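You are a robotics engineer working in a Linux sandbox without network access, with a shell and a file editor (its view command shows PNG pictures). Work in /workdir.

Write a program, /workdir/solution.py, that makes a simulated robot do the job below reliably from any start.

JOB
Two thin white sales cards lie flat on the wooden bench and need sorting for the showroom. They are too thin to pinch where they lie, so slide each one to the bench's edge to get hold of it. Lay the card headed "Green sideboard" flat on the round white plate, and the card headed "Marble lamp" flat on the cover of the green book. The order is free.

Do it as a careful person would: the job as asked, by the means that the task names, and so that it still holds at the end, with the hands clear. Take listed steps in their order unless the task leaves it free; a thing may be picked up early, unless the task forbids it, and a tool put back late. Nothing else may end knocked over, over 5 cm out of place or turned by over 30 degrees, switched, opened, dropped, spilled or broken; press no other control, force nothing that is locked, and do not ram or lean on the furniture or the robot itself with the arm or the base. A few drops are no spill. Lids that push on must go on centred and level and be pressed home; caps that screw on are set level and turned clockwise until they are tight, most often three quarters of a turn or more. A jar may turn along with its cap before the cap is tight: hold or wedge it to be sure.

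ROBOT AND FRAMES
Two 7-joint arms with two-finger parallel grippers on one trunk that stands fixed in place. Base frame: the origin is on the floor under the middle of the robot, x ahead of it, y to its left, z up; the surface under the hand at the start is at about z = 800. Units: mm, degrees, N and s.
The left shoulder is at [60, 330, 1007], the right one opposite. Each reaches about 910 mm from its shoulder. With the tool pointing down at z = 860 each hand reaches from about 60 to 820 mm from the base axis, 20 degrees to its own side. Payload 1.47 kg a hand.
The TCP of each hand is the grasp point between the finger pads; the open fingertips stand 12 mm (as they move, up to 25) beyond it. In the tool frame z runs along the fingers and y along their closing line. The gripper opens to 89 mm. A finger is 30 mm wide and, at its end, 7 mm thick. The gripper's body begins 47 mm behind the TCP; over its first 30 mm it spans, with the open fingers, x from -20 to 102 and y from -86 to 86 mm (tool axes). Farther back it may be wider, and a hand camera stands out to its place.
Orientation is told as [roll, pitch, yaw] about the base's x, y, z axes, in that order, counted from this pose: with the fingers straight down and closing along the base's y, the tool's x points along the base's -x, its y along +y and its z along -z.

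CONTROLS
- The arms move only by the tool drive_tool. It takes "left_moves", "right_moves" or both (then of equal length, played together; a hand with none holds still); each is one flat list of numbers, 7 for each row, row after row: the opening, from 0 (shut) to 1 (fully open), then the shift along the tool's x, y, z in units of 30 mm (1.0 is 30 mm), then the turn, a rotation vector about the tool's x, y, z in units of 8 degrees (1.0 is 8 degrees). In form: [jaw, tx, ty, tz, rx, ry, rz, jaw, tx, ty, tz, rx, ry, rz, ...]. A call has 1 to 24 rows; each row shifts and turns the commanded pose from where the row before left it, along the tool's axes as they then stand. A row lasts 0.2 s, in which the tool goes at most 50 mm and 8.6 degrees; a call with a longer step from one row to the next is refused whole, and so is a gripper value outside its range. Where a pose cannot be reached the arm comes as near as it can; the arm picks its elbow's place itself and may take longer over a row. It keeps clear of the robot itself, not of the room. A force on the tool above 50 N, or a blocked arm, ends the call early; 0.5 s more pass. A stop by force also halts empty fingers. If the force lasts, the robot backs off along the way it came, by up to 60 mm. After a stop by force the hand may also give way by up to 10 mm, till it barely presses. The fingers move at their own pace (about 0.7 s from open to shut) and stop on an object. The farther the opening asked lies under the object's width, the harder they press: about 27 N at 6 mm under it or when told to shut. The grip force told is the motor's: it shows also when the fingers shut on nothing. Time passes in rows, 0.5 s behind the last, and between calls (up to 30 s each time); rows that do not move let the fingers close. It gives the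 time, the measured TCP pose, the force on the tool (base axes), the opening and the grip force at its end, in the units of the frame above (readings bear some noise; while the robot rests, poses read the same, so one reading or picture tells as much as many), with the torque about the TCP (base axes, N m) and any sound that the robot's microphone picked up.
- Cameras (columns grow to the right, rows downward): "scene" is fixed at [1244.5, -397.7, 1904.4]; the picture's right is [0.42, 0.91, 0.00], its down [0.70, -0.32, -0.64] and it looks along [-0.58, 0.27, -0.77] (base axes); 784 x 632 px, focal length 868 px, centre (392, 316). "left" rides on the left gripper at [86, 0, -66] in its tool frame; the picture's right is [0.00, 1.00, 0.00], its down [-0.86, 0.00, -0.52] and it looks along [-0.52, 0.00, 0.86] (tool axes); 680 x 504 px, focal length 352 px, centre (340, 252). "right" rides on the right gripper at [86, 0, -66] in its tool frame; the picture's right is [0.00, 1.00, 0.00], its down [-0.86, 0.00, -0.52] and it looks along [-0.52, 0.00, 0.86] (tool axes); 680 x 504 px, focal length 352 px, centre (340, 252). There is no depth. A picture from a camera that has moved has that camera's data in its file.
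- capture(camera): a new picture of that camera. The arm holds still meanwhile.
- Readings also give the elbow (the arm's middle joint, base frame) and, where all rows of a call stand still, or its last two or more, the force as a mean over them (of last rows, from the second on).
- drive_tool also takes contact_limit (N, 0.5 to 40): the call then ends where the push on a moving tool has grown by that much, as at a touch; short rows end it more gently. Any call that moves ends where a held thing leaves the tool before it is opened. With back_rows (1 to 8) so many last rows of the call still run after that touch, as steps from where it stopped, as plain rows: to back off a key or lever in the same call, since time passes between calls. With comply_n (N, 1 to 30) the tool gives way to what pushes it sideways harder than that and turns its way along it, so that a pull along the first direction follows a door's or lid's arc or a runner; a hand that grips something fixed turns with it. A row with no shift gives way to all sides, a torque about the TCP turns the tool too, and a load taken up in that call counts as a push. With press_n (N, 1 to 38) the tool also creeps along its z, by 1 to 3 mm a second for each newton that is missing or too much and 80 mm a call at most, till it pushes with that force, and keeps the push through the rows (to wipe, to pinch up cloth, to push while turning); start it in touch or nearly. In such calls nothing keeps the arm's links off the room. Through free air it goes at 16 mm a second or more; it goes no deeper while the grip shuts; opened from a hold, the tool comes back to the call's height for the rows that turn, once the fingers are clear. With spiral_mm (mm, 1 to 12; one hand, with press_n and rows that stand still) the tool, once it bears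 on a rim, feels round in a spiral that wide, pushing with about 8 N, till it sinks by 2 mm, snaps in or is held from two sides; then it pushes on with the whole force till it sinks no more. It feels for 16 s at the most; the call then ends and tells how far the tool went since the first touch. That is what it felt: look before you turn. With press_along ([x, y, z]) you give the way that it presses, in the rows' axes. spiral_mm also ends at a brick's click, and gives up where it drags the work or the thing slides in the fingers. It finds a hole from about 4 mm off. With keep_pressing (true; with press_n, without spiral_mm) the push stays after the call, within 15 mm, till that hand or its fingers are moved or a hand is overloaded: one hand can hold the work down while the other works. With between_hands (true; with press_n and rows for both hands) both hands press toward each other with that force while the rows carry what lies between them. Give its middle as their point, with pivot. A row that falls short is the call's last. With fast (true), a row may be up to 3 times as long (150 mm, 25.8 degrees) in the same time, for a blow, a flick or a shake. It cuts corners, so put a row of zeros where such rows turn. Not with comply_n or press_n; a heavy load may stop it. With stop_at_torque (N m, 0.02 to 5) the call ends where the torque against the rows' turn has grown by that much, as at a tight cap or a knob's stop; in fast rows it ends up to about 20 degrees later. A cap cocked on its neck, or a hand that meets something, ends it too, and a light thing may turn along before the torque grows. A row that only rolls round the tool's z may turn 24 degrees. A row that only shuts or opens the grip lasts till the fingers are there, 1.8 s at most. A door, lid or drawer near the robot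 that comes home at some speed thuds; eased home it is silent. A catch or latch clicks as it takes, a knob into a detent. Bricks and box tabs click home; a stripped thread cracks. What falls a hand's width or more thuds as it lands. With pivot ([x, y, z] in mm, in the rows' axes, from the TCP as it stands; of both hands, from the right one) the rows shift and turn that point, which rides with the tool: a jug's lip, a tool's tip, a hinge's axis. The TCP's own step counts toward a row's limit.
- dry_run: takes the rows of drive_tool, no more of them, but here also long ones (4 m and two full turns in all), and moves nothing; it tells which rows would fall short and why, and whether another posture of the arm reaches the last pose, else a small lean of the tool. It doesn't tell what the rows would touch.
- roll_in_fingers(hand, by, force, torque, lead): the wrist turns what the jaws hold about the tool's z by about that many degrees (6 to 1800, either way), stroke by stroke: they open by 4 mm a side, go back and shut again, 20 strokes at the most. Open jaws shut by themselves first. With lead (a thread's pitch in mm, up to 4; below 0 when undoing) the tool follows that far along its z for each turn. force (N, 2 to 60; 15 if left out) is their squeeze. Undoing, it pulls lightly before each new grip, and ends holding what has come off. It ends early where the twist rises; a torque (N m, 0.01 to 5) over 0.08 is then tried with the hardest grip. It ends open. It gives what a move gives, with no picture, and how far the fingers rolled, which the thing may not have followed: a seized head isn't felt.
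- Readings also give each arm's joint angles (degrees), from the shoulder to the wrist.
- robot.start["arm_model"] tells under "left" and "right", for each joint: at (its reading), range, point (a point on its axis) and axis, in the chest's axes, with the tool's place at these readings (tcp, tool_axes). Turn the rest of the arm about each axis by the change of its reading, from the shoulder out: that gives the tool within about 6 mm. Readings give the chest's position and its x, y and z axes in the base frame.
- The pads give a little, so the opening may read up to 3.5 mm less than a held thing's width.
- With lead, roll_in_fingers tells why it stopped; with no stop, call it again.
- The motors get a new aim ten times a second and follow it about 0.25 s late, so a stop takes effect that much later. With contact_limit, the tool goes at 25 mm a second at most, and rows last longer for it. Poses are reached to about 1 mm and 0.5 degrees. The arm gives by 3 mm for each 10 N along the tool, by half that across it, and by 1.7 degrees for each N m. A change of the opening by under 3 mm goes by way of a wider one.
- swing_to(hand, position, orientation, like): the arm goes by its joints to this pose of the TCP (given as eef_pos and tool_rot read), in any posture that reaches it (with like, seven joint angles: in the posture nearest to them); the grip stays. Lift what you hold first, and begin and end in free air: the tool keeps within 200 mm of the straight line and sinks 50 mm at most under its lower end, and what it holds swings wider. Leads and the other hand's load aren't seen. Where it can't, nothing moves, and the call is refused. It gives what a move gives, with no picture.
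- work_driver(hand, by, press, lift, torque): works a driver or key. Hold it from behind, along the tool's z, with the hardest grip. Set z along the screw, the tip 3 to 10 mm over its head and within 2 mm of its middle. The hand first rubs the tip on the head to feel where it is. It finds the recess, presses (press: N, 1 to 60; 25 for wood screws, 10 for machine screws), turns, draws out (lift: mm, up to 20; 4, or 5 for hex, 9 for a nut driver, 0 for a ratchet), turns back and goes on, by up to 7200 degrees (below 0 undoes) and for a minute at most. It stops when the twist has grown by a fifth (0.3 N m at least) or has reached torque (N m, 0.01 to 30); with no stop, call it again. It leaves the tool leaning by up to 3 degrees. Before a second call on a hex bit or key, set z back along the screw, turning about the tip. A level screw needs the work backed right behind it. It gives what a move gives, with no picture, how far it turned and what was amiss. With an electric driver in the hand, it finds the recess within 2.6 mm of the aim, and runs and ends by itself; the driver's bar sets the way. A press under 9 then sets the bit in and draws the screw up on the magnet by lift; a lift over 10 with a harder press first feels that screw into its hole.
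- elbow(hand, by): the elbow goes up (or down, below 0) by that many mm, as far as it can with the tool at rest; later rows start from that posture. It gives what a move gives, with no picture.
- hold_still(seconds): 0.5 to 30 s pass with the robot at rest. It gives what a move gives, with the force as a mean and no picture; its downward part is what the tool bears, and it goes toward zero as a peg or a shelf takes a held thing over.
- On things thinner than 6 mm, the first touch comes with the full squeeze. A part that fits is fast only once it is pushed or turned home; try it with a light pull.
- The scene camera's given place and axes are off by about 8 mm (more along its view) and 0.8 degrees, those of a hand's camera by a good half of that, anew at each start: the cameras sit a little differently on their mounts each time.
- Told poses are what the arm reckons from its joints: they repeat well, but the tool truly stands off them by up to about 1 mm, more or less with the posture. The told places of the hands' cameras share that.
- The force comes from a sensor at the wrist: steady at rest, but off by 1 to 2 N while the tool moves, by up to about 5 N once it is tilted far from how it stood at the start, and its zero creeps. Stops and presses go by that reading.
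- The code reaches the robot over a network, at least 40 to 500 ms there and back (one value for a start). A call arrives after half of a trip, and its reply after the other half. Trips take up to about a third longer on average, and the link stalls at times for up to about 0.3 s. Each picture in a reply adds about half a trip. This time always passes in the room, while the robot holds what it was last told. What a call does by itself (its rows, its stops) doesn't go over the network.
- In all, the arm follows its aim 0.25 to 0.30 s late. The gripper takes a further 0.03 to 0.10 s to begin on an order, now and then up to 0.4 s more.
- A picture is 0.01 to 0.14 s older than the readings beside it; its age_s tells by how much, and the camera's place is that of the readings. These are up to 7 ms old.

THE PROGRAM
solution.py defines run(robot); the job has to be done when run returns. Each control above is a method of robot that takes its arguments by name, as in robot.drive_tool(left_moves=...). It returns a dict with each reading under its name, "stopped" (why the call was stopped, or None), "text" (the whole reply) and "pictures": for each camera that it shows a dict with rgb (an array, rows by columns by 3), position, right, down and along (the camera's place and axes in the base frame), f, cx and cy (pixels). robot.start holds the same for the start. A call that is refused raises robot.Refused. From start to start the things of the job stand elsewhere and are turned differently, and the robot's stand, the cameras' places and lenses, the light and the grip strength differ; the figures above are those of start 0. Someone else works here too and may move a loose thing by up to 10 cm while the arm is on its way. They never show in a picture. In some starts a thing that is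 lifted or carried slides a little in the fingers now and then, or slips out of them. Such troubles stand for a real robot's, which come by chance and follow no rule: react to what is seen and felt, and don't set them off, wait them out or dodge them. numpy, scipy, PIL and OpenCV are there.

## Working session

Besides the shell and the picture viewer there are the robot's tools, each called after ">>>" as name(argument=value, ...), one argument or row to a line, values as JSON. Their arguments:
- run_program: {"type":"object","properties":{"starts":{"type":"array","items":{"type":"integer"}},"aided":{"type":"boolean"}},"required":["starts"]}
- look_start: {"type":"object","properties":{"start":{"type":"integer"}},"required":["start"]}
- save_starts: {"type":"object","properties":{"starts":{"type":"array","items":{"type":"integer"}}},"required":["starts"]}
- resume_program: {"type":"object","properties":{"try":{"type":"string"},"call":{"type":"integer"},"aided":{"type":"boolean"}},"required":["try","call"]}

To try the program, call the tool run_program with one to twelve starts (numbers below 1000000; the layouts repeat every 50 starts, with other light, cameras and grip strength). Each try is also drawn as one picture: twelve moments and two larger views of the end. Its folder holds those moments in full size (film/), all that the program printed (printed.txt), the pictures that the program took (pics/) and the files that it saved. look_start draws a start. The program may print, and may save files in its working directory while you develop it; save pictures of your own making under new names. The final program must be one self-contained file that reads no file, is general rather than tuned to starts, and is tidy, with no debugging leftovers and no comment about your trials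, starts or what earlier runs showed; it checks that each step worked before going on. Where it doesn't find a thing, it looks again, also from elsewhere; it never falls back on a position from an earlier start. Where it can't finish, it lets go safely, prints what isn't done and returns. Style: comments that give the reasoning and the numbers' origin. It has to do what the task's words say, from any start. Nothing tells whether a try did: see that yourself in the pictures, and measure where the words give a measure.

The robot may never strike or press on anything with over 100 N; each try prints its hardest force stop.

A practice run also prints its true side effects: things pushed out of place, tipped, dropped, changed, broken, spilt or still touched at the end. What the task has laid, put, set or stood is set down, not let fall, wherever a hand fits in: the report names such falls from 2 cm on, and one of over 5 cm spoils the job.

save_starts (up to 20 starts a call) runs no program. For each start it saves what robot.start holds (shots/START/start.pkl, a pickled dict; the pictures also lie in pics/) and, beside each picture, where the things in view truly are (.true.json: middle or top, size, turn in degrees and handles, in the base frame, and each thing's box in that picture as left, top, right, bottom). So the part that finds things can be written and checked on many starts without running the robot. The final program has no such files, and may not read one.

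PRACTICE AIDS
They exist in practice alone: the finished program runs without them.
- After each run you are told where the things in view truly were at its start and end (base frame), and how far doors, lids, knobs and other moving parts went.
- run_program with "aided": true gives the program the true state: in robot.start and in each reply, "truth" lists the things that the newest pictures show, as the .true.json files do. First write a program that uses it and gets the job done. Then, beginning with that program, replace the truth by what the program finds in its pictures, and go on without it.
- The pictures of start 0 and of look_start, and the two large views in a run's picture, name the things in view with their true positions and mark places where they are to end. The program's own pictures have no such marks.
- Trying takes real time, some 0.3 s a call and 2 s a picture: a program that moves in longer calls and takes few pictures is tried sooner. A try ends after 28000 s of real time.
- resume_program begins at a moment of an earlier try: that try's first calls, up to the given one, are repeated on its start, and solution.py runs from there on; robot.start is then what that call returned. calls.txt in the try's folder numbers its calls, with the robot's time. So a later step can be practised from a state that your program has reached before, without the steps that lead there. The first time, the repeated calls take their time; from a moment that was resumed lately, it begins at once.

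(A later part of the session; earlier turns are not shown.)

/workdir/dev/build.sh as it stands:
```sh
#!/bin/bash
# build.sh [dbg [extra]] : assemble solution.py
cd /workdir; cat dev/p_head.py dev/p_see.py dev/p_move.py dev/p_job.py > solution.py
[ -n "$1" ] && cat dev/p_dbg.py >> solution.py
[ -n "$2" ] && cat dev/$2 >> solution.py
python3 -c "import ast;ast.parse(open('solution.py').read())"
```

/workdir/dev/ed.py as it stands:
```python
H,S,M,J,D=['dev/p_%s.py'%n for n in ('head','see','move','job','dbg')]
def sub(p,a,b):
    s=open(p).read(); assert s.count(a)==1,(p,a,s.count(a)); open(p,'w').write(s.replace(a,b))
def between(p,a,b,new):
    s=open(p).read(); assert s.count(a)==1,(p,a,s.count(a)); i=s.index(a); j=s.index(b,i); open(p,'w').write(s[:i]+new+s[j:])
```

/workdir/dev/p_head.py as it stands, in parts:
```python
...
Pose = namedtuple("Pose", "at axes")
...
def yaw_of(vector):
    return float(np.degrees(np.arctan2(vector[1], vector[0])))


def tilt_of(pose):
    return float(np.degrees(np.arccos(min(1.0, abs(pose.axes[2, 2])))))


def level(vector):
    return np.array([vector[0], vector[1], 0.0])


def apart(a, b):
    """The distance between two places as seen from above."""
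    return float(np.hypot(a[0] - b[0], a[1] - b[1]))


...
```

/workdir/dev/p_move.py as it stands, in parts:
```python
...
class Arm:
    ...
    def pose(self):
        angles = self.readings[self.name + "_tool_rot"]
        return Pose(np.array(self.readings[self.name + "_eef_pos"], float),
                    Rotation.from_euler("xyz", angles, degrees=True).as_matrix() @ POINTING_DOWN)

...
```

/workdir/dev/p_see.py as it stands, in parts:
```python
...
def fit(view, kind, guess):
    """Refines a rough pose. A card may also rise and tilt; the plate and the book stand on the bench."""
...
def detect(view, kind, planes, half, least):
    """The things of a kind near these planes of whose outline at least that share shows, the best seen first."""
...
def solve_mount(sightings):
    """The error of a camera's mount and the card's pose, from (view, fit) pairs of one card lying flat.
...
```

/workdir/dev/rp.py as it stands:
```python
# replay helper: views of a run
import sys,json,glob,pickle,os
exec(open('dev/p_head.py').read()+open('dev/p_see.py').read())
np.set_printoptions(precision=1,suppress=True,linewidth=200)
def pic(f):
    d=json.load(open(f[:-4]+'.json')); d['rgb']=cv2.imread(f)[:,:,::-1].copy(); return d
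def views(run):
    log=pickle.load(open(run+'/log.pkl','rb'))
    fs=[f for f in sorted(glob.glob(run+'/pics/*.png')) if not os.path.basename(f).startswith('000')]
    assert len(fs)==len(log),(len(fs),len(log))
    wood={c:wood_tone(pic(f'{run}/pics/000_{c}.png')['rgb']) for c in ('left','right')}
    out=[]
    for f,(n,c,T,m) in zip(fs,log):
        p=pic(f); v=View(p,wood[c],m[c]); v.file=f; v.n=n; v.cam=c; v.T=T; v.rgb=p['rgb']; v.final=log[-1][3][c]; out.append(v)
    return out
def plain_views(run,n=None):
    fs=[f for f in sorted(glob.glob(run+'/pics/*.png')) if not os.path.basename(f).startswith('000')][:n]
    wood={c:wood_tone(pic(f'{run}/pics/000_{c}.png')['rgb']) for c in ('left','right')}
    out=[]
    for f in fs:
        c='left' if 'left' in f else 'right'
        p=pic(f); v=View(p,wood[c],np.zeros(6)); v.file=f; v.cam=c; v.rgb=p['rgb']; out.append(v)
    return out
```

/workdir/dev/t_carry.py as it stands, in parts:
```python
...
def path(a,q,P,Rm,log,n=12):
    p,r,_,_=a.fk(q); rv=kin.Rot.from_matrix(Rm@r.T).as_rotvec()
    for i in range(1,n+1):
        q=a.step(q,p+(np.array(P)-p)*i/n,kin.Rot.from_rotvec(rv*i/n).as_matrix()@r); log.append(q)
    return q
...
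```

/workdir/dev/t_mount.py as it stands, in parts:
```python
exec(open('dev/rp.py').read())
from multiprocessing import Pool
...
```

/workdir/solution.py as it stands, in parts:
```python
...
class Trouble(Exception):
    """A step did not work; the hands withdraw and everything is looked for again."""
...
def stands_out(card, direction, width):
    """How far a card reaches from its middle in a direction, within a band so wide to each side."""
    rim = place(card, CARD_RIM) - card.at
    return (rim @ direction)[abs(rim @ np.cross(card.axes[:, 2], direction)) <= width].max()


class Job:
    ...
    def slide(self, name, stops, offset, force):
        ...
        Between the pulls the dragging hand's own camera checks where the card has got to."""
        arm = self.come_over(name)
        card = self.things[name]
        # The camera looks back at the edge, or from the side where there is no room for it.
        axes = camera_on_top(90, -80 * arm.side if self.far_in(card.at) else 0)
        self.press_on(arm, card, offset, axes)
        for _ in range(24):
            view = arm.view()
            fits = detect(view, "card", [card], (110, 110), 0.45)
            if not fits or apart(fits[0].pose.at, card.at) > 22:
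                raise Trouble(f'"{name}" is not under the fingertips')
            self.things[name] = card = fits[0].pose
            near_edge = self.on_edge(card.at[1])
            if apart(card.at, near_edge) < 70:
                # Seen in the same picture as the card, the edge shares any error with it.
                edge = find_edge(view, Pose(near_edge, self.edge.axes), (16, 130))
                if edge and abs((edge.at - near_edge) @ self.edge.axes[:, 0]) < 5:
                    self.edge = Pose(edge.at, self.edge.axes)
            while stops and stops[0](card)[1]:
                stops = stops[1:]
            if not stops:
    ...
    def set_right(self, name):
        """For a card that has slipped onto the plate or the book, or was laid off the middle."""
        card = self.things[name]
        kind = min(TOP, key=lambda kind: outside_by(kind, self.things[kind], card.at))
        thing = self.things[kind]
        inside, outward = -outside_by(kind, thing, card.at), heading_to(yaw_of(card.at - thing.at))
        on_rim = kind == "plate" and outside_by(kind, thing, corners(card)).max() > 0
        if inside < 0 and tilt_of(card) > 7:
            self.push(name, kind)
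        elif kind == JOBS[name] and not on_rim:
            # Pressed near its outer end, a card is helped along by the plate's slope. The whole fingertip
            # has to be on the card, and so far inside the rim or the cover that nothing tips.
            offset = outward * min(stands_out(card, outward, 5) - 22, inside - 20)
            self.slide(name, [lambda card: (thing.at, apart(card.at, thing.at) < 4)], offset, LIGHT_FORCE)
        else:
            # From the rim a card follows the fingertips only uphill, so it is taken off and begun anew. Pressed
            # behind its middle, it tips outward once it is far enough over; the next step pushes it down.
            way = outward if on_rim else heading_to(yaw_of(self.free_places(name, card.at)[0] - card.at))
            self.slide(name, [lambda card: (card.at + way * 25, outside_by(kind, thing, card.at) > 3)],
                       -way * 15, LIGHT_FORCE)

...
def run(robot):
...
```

View /workdir/runs/051_start38/film.png

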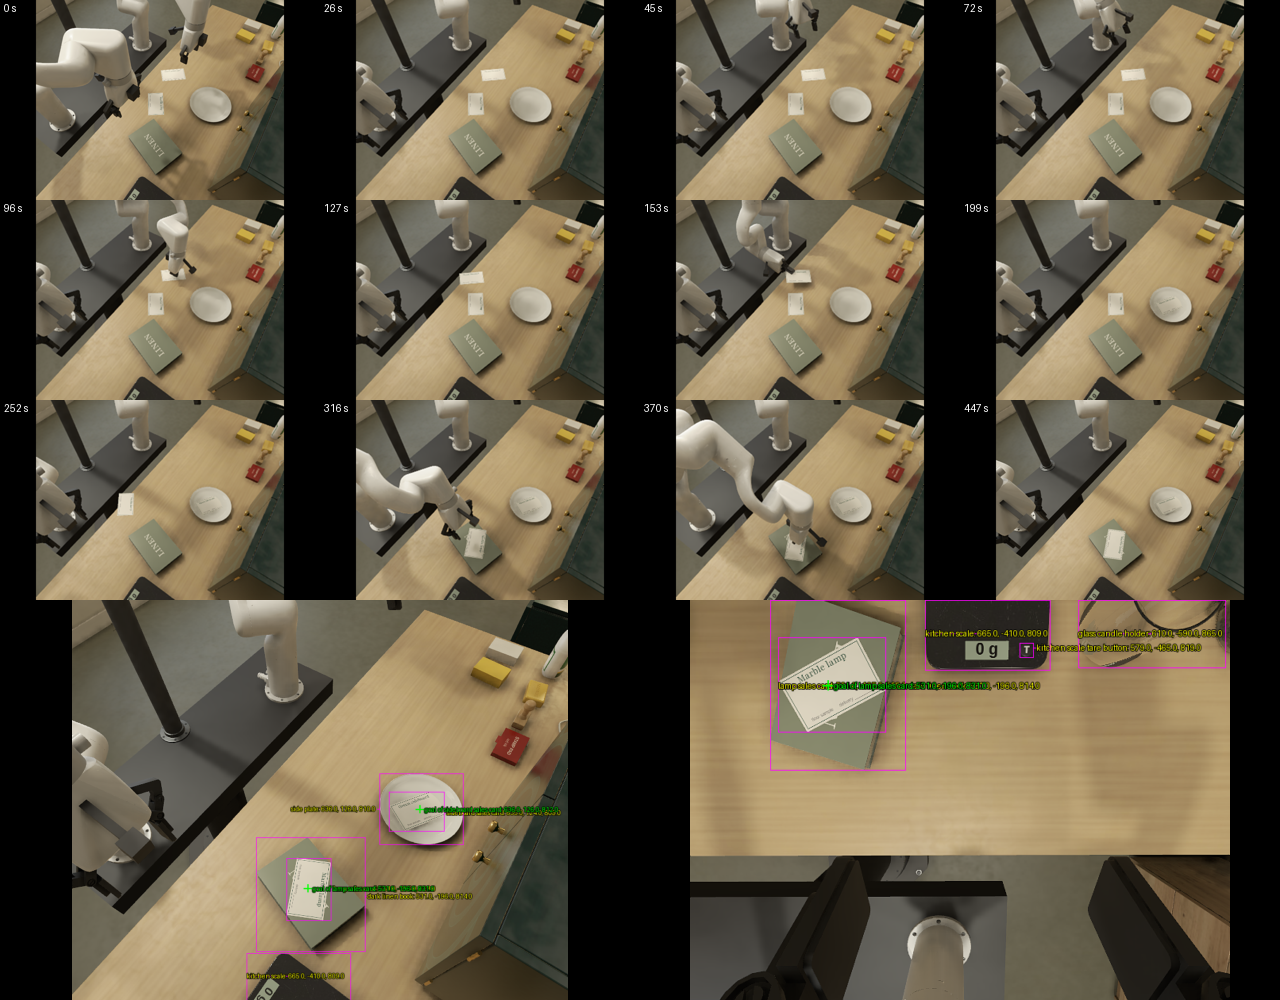

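View /workdir/dev/a.jpg

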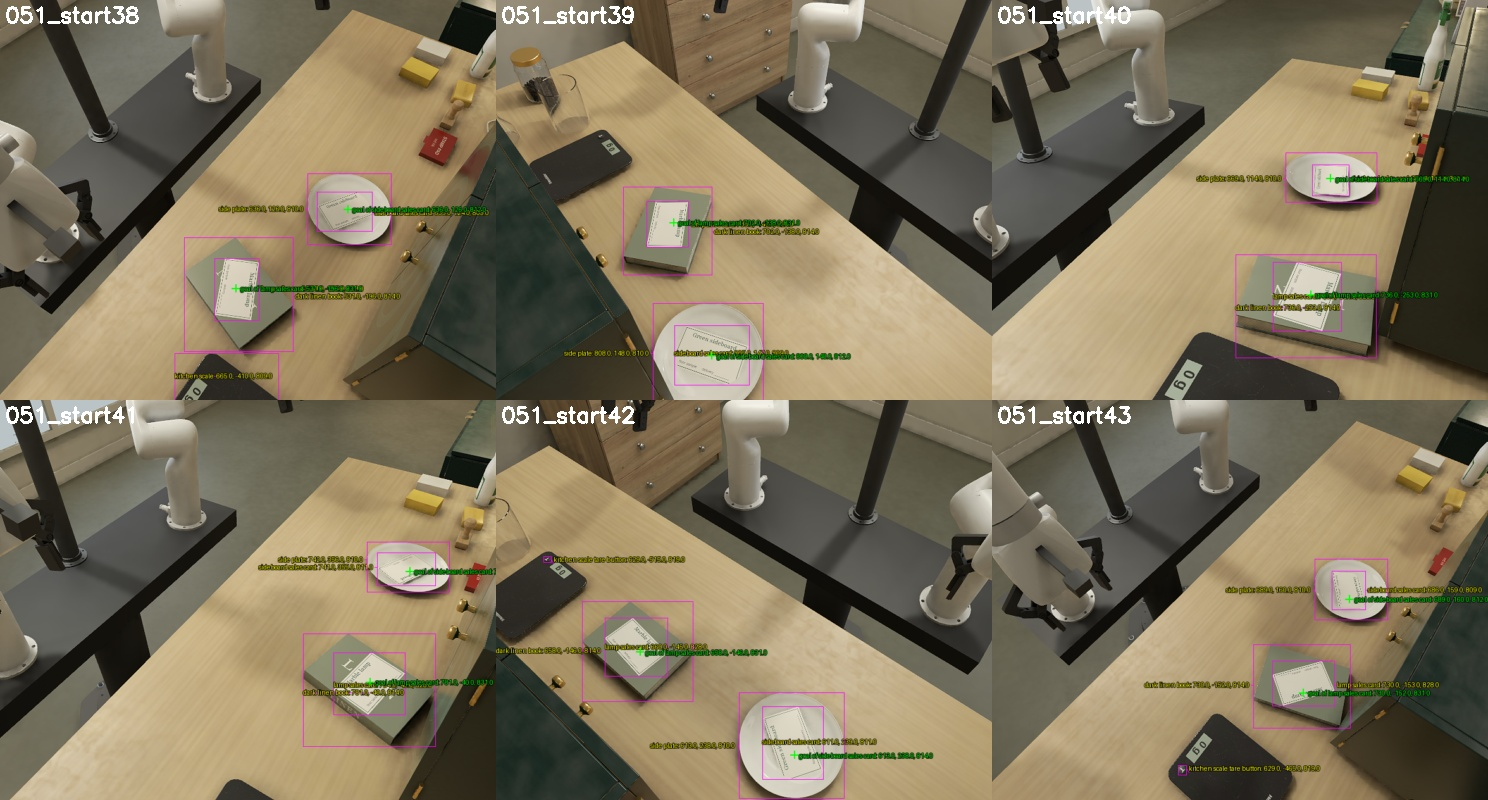

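```bash
cd /workdir; cat > dev/t_osc.py <<'E'
exec(open('dev/rp.py').read())
vs={os.path.basename(v.file)[:3]:v for v in plain_views('runs/051_start38')}
s=[]
for k in ('045','048','052'):
    v=vs[k]; s.append((v,detect(v,'card',[Pose(np.array([410,-15,z],float),np.eye(3)) for z in (790,810)],(110,110),0.8)[0]))
mount,card=solve_mount(s); print(mount,card.at)
for v in vs.values():
    if v.cam=='right': v.mount=mount
for k in ('200','284','305'):
    v=vs[k]
    c=detect(v,'card',[Pose(np.array([531,-196,z],float),np.eye(3)) for z in (803,822)],(330,330),0.6)
    b=detect(v,'book',[Pose(np.array([531,-196,828],float),np.eye(3))],(330,330),0.5)[0]
    c=min(c,key=lambda f:apart(f.pose.at,b.pose.at))
    print(k,'card',c.pose.at,yaw_of(c.pose.axes[:,0]),tilt_of(c.pose),c.seen,'book',b.pose.at,yaw_of(b.pose.axes[:,0]),b.seen)
    if k=='200': card=c.pose
card=detect(vs['209'],'card',[card],(100,100),0.55)[0].pose; print('209',card.at)
prev=None; tiles=[]
for k in ('212','215','218','223','227','231','235','239','242','246','250','255','259','263','267','272','276','279'):
    v=vs[k]
    if prev is not None: card=Pose(card.at+level(v.told.at-prev),card.axes)
    prev=v.told.at
    fs=detect(v,'card',[card],(110,110),0.45)
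    g=detect(v,'card',[Pose(np.array([531,-196,828.]),np.eye(3))],(110,110),0.45)
    f=fs[0]; card=f.pose
    print(k,v.told.at,'chain',card.at,round(yaw_of(card.axes[:,0])),round(tilt_of(card),1),round(f.seen,2),'| level',[(x.pose.at,round(tilt_of(x.pose),1),round(float(x.seen),2)) for x in g[:1]])
    im=cv2.ellipse(v.rgb[:,:,::-1].copy(),(0,0),(1,1),0,0,1,(0,0,0))
    for p in f.pixels: cv2.circle(im,(int(p[0]),int(p[1])),1,(0,0,255),-1)
    cv2.putText(im,k,(5,22),0,0.8,(255,255,255),2)
    if len(tiles)<6: tiles.append(im)
cv2.imwrite('dev/a.jpg',np.vstack([np.hstack(tiles[i:i+2]) for i in range(0,6,2)]))
E
python3 dev/t_osc.py; sed -n '175,215p' runs/051_start38/calls.txt | tr '\n' ';'
```

```text
[-6.7  0.9  5.6  0.1 -0.1  0.1] [409.7 -16.2 799.8]
200 card [ 530.3 -189.   826.9] 115.91465003095482 1.3552068082362432 1.0 book [ 530.7 -196.9  822.2] 161.99336449115526 0.8855421686746988
284 card [ 536.3 -202.6  827.9] 116.17527327179462 1.9678915377634847 1.0 book [ 530.6 -197.4  823.2] 161.9132972510656 0.9939759036144579
305 card [ 530.  -196.3  828.1] 116.21536016698975 2.282582215392967 1.0 book [ 530.5 -197.4  823.3] 161.91880208051288 1.0
209 [ 531.6 -190.   827.7]
212 [ 615.6 -148.1  918.9] chain [ 525.7 -183.6  823.8] 116 2.1 0.58 | level [(array([ 531.6, -189.4,  826.9]), 0.3, 0.63)]
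215 [ 620.4 -162.6  918.3] chain [ 528.  -200.5  820.1] 116 4.4 0.62 | level [(array([ 535.7, -202.3,  826.9]), 0.4, 0.63)]
218 [ 621.7 -156.4  918.2] chain [ 537.7 -212.5  819.9] 116 4.4 0.56 | level [(array([ 537.7, -196.8,  827.3]), 0.4, 0.62)]
223 [ 622.8 -170.7  919.4] chain [ 536.5 -196.9  826.6] 116 0.4 0.85 | level [(array([ 536.5, -196.8,  826.6]), 0.4, 0.85)]
227 [ 620.8 -155.2  918.7] chain [ 532.  -186.9  826.3] 116 0.6 0.53 | level [(array([ 536.7, -196.8,  826.1]), 0.6, 0.62)]
231 [ 628.2 -168.8  918.6] chain [ 537.4 -197.   826.4] 116 0.5 0.81 | level [(array([ 537.4, -197. ,  826.4]), 0.5, 0.81)]
235 [ 622.9 -155.7  918.8] chain [ 545.  -213.2  826.5] 115 0.6 0.52 | level [(array([ 539.5, -197.6,  828.5]), 0.7, 0.6)]
239 [ 618.4 -163.2  918.6] chain [ 540.9 -218.3  826.5] 116 0.4 0.52 | level [(array([ 534.6, -203.6,  827.4]), 0.3, 0.61)]
242 [ 622.3 -156.   918.9] chain [ 532.1 -189.9  824.7] 116 1.6 0.53 | level [(array([ 538.8, -197.5,  827.7]), 0.4, 0.61)]
246 [ 623.9 -169.4  919. ] chain [ 537.4 -197.5  826.6] 116 0.5 0.85 | level [(array([ 537.5, -197.5,  826.7]), 0.5, 0.85)]
250 [ 622.1 -155.3  919.1] chain [ 533.9 -188.6  826.8] 116 0.5 0.53 | level [(array([ 537.3, -197.1,  826. ]), 0.9, 0.62)]
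255 [ 630.2 -169.8  918.6] chain [ 538.6 -197.1  826.5] 116 0.4 0.83 | level [(array([ 538.6, -197.1,  826.5]), 0.4, 0.82)]
259 [ 623.3 -154.6  919.2] chain [ 546.1 -210.5  826.7] 116 0.4 0.52 | level [(array([ 541.4, -197. ,  828.5]), 0.8, 0.6)]
263 [ 631.6 -169.2  918.5] chain [ 539.4 -196.8  826.5] 116 0.4 0.81 | level [(array([ 539.4, -196.8,  826.5]), 0.5, 0.81)]
267 [ 624.1 -154.6  918.8] chain [ 546.3 -210.7  826.5] 116 0.6 0.52 | level [(array([ 541.1, -196.8,  828. ]), 0.6, 0.61)]
272 [ 631.5 -169.8  919.3] chain [ 539.7 -196.8  826.7] 116 0.4 0.81 | level [(array([ 539.6, -196.7,  826.7]), 0.4, 0.81)]
276 [ 624.7 -154.4  918.4] chain [ 547.  -210.1  826.4] 116 0.4 0.52 | level [(array([ 542.1, -196.6,  828. ]), 0.6, 0.61)]
279 [ 620.1 -161.7  918.5] chain [ 531.1 -195.5  824.4] 116 1.8 0.54 | level [(array([ 538.1, -202.8,  827.9]), 0.5, 0.62)]
175 316.4 s capture;176 318.1 s drive_tool;177 319.9 s drive_tool;178 320.1 s capture;179 322.3 s drive_tool;180 325.6 s drive_tool;181 325.8 s capture;182 328.0 s drive_tool;183 330.1 s drive_tool;184 330.3 s capture;185 332.1 s drive_tool;186 332.9 s drive_tool;187 334.5 s drive_tool;188 334.6 s capture;189 336.4 s drive_tool;190 337.4 s drive_tool;191 339.0 s drive_tool;192 339.2 s capture;193 341.0 s drive_tool;194 342.1 s drive_tool;195 343.8 s drive_tool;196 343.9 s capture;197 345.7 s drive_tool;198 346.6 s drive_tool;199 348.3 s drive_tool;200 348.5 s capture;201 350.7 s drive_tool;202 353.2 s drive_tool;203 353.4 s capture;204 355.7 s drive_tool;205 358.0 s drive_tool;206 358.2 s capture;207 360.0 s drive_tool;208 360.9 s drive_tool;209 362.5 s drive_tool;210 362.6 s capture;211 364.4 s drive_tool;212 365.3 s drive_tool;213 366.9 s drive_tool;214 367.1 s capture;215 368.9 s drive_tool;
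```

View /workdir/dev/a.jpg

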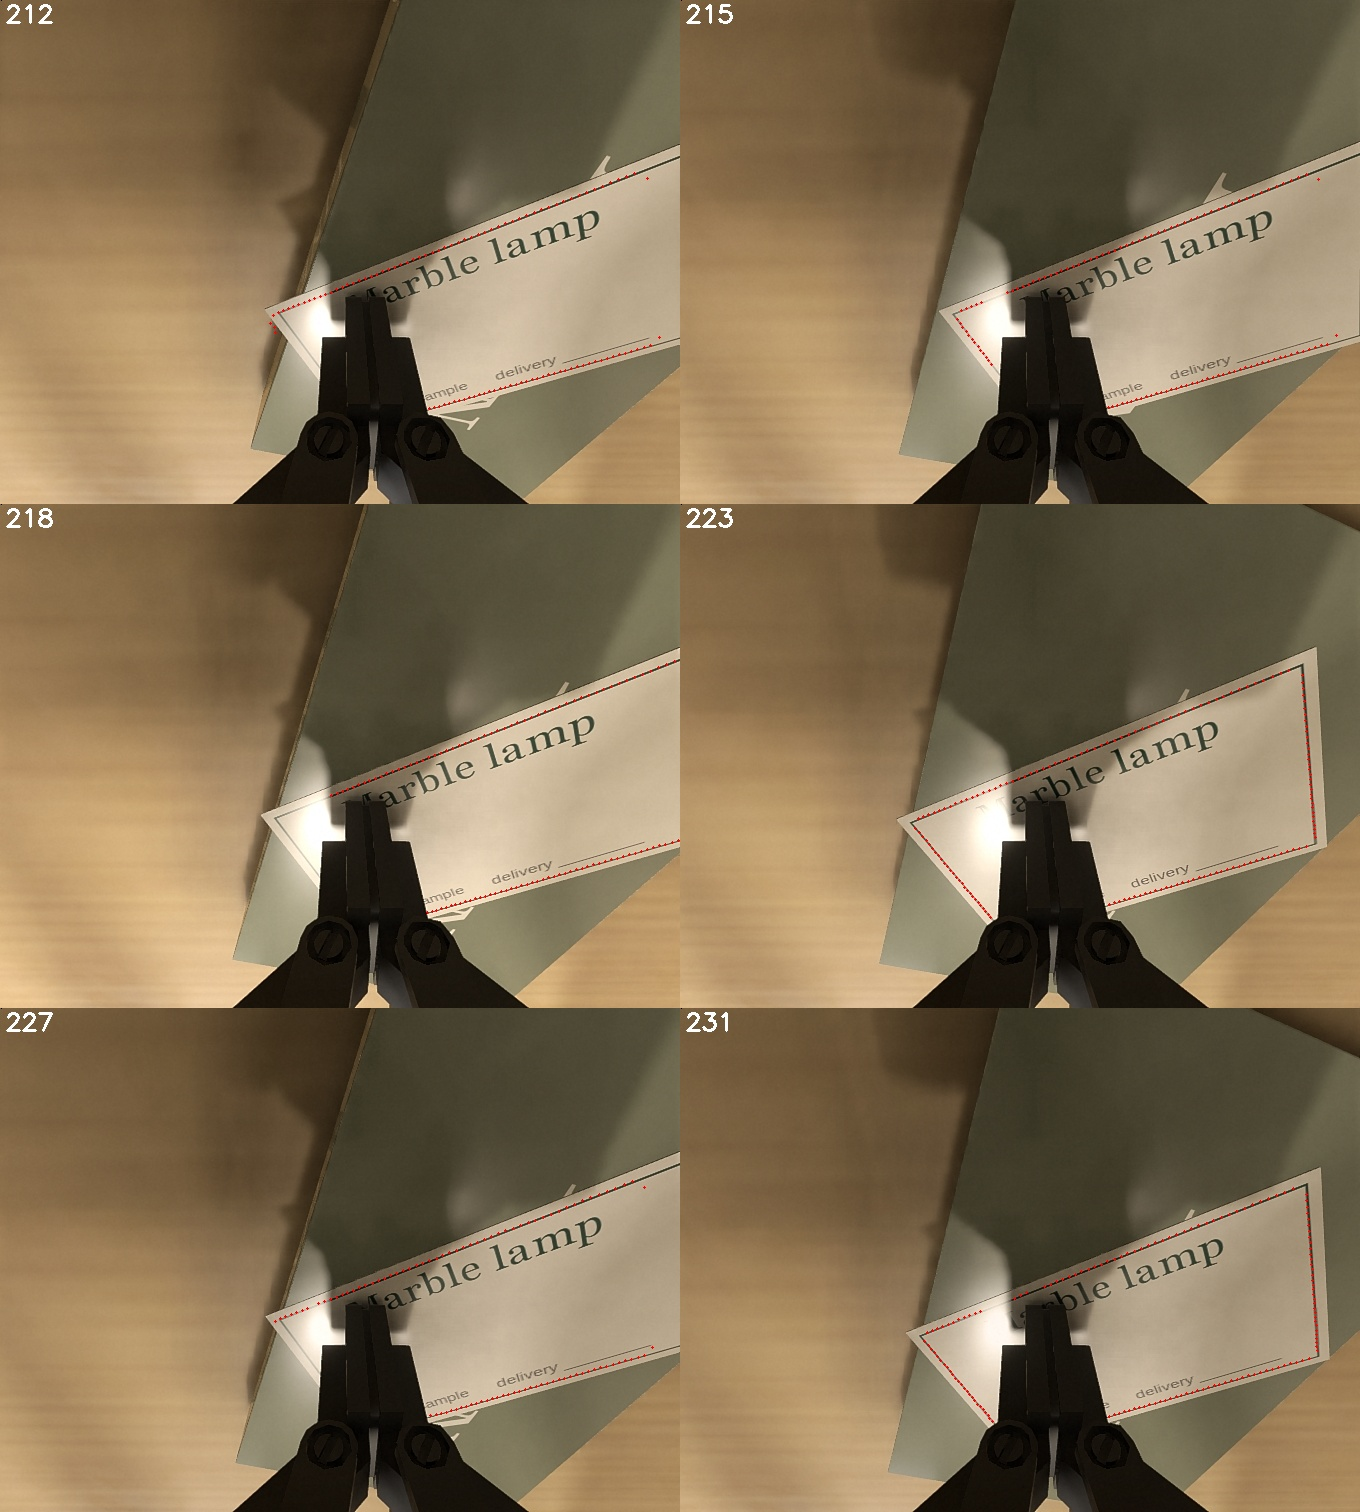

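```bash
cd /workdir; cat > dev/t_osc2.py <<'E'
exec(open('dev/rp.py').read())
vs={os.path.basename(v.file)[:3]:v for v in plain_views('runs/051_start38')}
for ks,c,cam in ((('045','048','052'),(410,-15),'right'),(('033','036','040'),(383,190),'left')):
    s=[(vs[k],detect(vs[k],'card',[Pose(np.array([*c,z],float),np.eye(3)) for z in (790,810)],(110,110),0.8)[0]) for k in ks]
    mount,card=solve_mount(s); print(cam,mount,card.at)
    for v in vs.values():
        if v.cam==cam: v.mount=mount
v=vs['188']
b=detect(v,'book',[Pose(np.array([531,-196,828],float),np.eye(3))],(260,260),0.4)[0]
print('book',b.pose.at,yaw_of(b.pose.axes[:,0]),b.seen)
im=v.rgb[:,:,::-1].copy()
for p in b.pixels: cv2.circle(im,(int(p[0]),int(p[1])),1,(0,0,255),-1)
t=[im,vs['181'].rgb[:,:,::-1]]
cv2.imwrite('dev/a.jpg',np.hstack(t))
# the predicted-pose fit on the close-ups
card=detect(vs['209'],'card',[Pose(np.array([531,-190,828.]),np.eye(3))],(100,100),0.55)[0].pose; prev=None
for k in ('212','215','218'):
    v=vs[k]
    if prev is not None: card=Pose(card.at+level(v.told.at-prev),card.axes)
    prev=v.told.at
    fs=[fit(v,'card',card),*detect(v,'card',[card],(110,110),0.45)]
    print(k,[(f.pose.at,round(float(f.seen),2)) for f in fs]); card=max(fs,key=lambda f:f.seen).pose
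E
python3 dev/t_osc2.py
```

```text
right [-6.7  0.9  5.6  0.1 -0.1  0.1] [409.7 -16.2 799.8]
left [-2.9 -0.6  6.5  0.1  0.4  0. ] [384.5 190.6 800.3]
book [ 533.4 -196.9  824.9] 162.19672620539117 0.8253012048192772
212 [(array([ 533. , -189.6,  828.1]), 0.62), (array([ 528.3, -184.4,  826. ]), 0.58)]
215 [(array([ 536.3, -202.4,  827.3]), 0.62), (array([ 541.2, -211.8,  827.6]), 0.52)]
218 [(array([ 537.4, -196.8,  827. ]), 0.62), (array([ 544.3, -210.7,  827.1]), 0.52)]
```

View /workdir/dev/a.jpg

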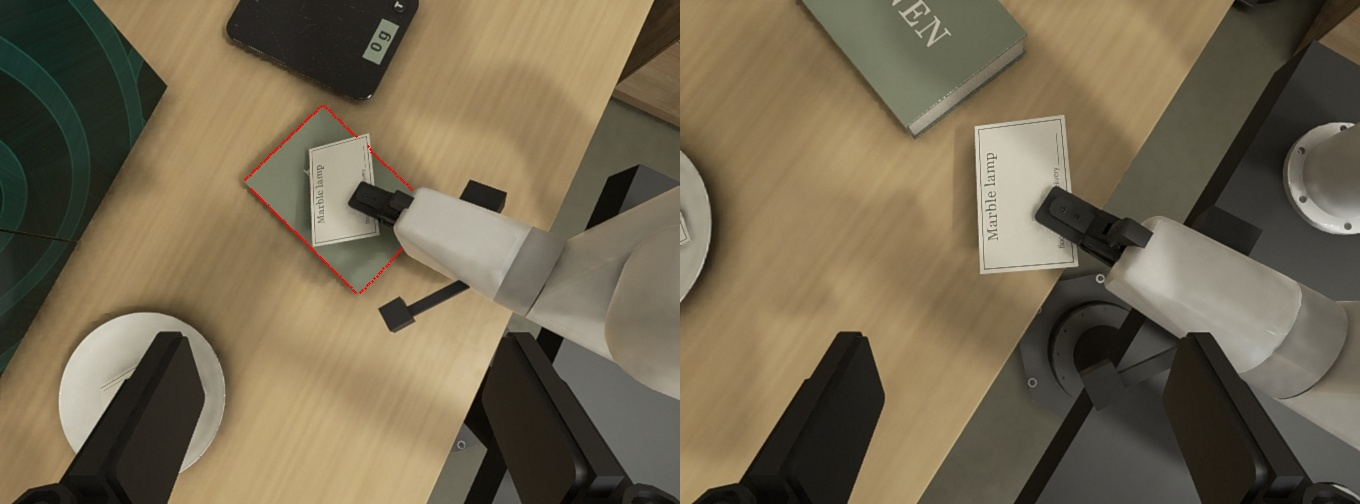

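```bash
cd /workdir; python3 - <<'E'
exec(open('dev/ed.py').read())
sub(J,"""            fits = detect(view, "card", [card], (110, 110), 0.45)
            if not fits or apart(fits[0].pose.at, card.at) > 22:
                raise Trouble(f'"{name}" is not under the fingertips')
            self.things[name] = card = fits[0].pose
""","""            # With its ends in glare or out of the picture, a card matches anywhere along its long sides;
            # so where the fingertips should have taken it is tried as well.
            best = max([fit(view, "card", card), *detect(view, "card", [card], (110, 110), 0)], key=lambda f: f.seen)
            if best.seen < 0.45 or apart(best.pose.at, card.at) > 22:
                raise Trouble(f'"{name}" is not under the fingertips')
            self.things[name] = card = best.pose
""")
sub(J,"""            offset = outward * min(stands_out(card, outward, 5) - 22, inside - 20)
""","""            offset = outward * min(stands_out(card, outward, 5) - 22 if kind == "plate" else 0.0, inside - 20)
""")
E
dev/build.sh; awk 'length>120{print FILENAME": "FNR": "length}' solution.py
cat > dev/t_moved.py <<'E'
# does the predicted-pose fit still notice a card that was moved under the approaching hand?
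exec(open('dev/rp.py').read())
from multiprocessing import Pool
cv2.setNumThreads(1)
def one(run):
    out=[]
    vs=plain_views(run)
    for a,b in zip(vs,vs[1:]):
        if abs(a.told.at[2]-1020)<6 and abs(b.told.at[2]-891)<5 and a.cam==b.cam:
            c=a.told.at
            f=detect(a,'card',[Pose(np.array([c[0],c[1],z]),np.eye(3)) for z in (795.,808.)],(100,100),0.55)
            if not f: continue
            card=min(f,key=lambda f:apart(f.pose.at,c)).pose
            old=detect(b,'card',[card],(110,110),0.45)
            ok_old=bool(old) and apart(old[0].pose.at,card.at)<=22
            best=max([fit(b,'card',card),*detect(b,'card',[card],(110,110),0)],key=lambda f:f.seen)
            ok=best.seen>=0.45 and apart(best.pose.at,card.at)<=22
            p=fit(b,'card',card)
            out.append(f"{run[5:]} {b.file[-13:]} old {ok_old!s:5} new {bool(ok)!s:5} seen {best.seen:.2f} off {apart(best.pose.at,card.at):.0f} pred {p.seen:.2f}")
    return out
with Pool(2) as p: print('\n'.join(sum(p.map(one,sorted(glob.glob('runs/048*')+glob.glob('runs/05[01]*'))),[])))
E
timeout 560 python3 dev/t_moved.py
```

```text
048_start20 /076_left.png old True  new True  seen 0.78 off 2 pred 0.78
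048_start20 /150_left.png old True  new True  seen 0.85 off 2 pred 0.85
048_start21 078_right.png old True  new True  seen 0.88 off 4 pred 0.88
048_start21 /155_left.png old True  new True  seen 0.78 off 6 pred 0.50
048_start22 /080_left.png old True  new True  seen 0.83 off 2 pred 0.83
048_start22 145_right.png old True  new True  seen 0.84 off 3 pred 0.84
048_start23 082_right.png old True  new True  seen 0.78 off 6 pred 0.78
048_start23 /143_left.png old True  new True  seen 0.85 off 0 pred 0.85
048_start24 /077_left.png old True  new True  seen 0.80 off 2 pred 0.80
048_start24 150_right.png old True  new True  seen 0.85 off 3 pred 0.85
048_start25 097_right.png old True  new True  seen 0.88 off 1 pred 0.88
048_start25 /159_left.png old True  new True  seen 0.81 off 1 pred 0.81
048_start26 /107_left.png old False new False seen 0.78 off 57 pred 0.00
048_start26 /136_left.png old True  new True  seen 0.81 off 5 pred 0.81
048_start26 194_right.png old True  new True  seen 0.76 off 2 pred 0.76
048_start27 /079_left.png old False new False seen 0.00 off 0 pred 0.00
048_start27 110_right.png old True  new True  seen 0.79 off 2 pred 0.79
048_start27 /180_left.png old True  new True  seen 0.83 off 4 pred 0.52
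048_start29 073_right.png old True  new True  seen 0.79 off 5 pred 0.79
048_start29 152_right.png old True  new True  seen 0.87 off 4 pred 0.87
048_start30 /078_left.png old True  new True  seen 0.87 off 1 pred 0.87
048_start30 131_right.png old True  new True  seen 0.82 off 2 pred 0.82
048_start30 /189_left.png old True  new True  seen 0.87 off 1 pred 0.87
048_start31 /073_left.png old True  new True  seen 0.84 off 3 pred 0.84
048_start31 /159_left.png old True  new True  seen 0.84 off 3 pred 0.84
050_start32 /075_left.png old False new False seen 0.58 off 89 pred 0.00
050_start32 104_right.png old True  new True  seen 0.77 off 1 pred 0.76
050_start32 /165_left.png old True  new True  seen 0.82 off 0 pred 0.82
050_start33 079_right.png old True  new True  seen 0.76 off 1 pred 0.76
050_start33 /137_left.png old True  new True  seen 0.77 off 1 pred 0.77
050_start34 /079_left.png old True  new True  seen 0.84 off 2 pred 0.84
050_start34 146_right.png old True  new True  seen 0.78 off 3 pred 0.78
050_start35 079_right.png old False new False seen 1.00 off 91 pred 0.00
050_start35 111_right.png old True  new True  seen 0.79 off 2 pred 0.79
050_start35 /202_left.png old True  new True  seen 0.86 off 1 pred 0.86
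050_start36 /076_left.png old True  new True  seen 0.80 off 2 pred 0.80
050_start36 145_right.png old True  new True  seen 0.79 off 1 pred 0.79
050_start37 /077_left.png old True  new True  seen 0.82 off 4 pred 0.82
050_start37 139_right.png old True  new True  seen 0.85 off 3 pred 0.85
051_start38 /079_left.png old True  new True  seen 0.79 off 3 pred 0.79
051_start38 152_right.png old True  new True  seen 0.81 off 2 pred 0.81
051_start39 /077_left.png old True  new True  seen 0.88 off 4 pred 0.88
051_start39 /126_left.png old True  new True  seen 0.88 off 3 pred 0.88
051_start39 /184_left.png old True  new True  seen 0.87 off 4 pred 0.87
051_start39 246_right.png old True  new True  seen 0.83 off 1 pred 0.83
051_start40 /082_left.png old True  new True  seen 0.87 off 1 pred 0.87
051_start40 150_right.png old True  new True  seen 0.82 off 2 pred 0.82
051_start41 078_right.png old True  new True  seen 0.78 off 5 pred 0.78
051_start41 146_right.png old True  new True  seen 0.88 off 4 pred 0.53
051_start42 /077_left.png old True  new True  seen 0.78 off 2 pred 0.78
051_start42 /126_left.png old True  new True  seen 0.78 off 2 pred 0.78
051_start42 187_right.png old True  new True  seen 0.84 off 2 pred 0.84
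051_start43 079_right.png old True  new True  seen 0.85 off 1 pred 0.85
051_start43 /152_left.png old True  new True  seen 0.83 off 2 pred 0.83
```

>>> run_program(
  starts=[38],
)

```text
start 38: the program ran to its end; ended at 326 s after 186 calls; force stops 0; side effects: none; picture: runs/052_start38/film.png
truly, at the start (base frame, mm): sideboard sales card middle [383.0, 190.0, 800.0], turned 41.0 degrees; side plate middle [636.0, 126.0, 810.0], turned 52.0 degrees; lamp sales card middle [410.0, -15.0, 800.0], turned -53.0 degrees; dark linen book middle [531.0, -196.0, 814.0], turned 162.0 degrees; left cabinet door middle [806.0, 115.0, 1000.0], turned to 0.0 degrees (shut 0.0, open 100.0); kitchen scale tare button middle [579.0, -465.0, 819.0], slid to -0.0 (shut 0.0, open 2.0); right cabinet door middle [806.0, -115.0, 1000.0], turned to 0.0 degrees (shut 0.0, open 100.0); kitchen scale middle [665.0, -410.0, 809.0], turned -90.0 degrees; ink pad lid middle [748.0, 445.0, 814.0], turned to -0.0 degrees (shut 0.0, open 175.0); ink pad middle [749.0, 445.0, 806.0], turned -90.0 degrees
truly, at the end (base frame, mm): sideboard sales card middle [632.0, 124.0, 809.0], turned 57.0 degrees; side plate middle [635.0, 126.0, 810.0], turned 52.0 degrees; lamp sales card middle [532.0, -196.0, 828.0], turned -64.0 degrees; dark linen book middle [531.0, -196.0, 814.0], turned 162.0 degrees; kitchen scale tare button middle [579.0, -465.0, 819.0], slid to -0.0 (shut 0.0, open 2.0); glass candle holder middle [610.0, -590.0, 865.0], turned -90.0 degrees; kitchen scale middle [665.0, -410.0, 809.0], turned -90.0 degrees
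truly, parts that move: left cabinet door turns from 0 (shut) to 100 (open) degrees: 0 at the start, 0 to 0 on the way, 0 at the end; kitchen scale tare button slides from 0 (shut) to 2 (open) mm: -0 at the start, -0 to -0 on the way, -0 at the end; right cabinet door turns from 0 (shut) to 100 (open) degrees: 0 at the start, 0 to 0 on the way, 0 at the end; ink pad lid turns from 0 (shut) to 175 (open) degrees: -0 at the start, -0 to -0 on the way, -0 at the end
"Green sideboard" lies on the plate.
"Marble lamp" lies on the book.
```

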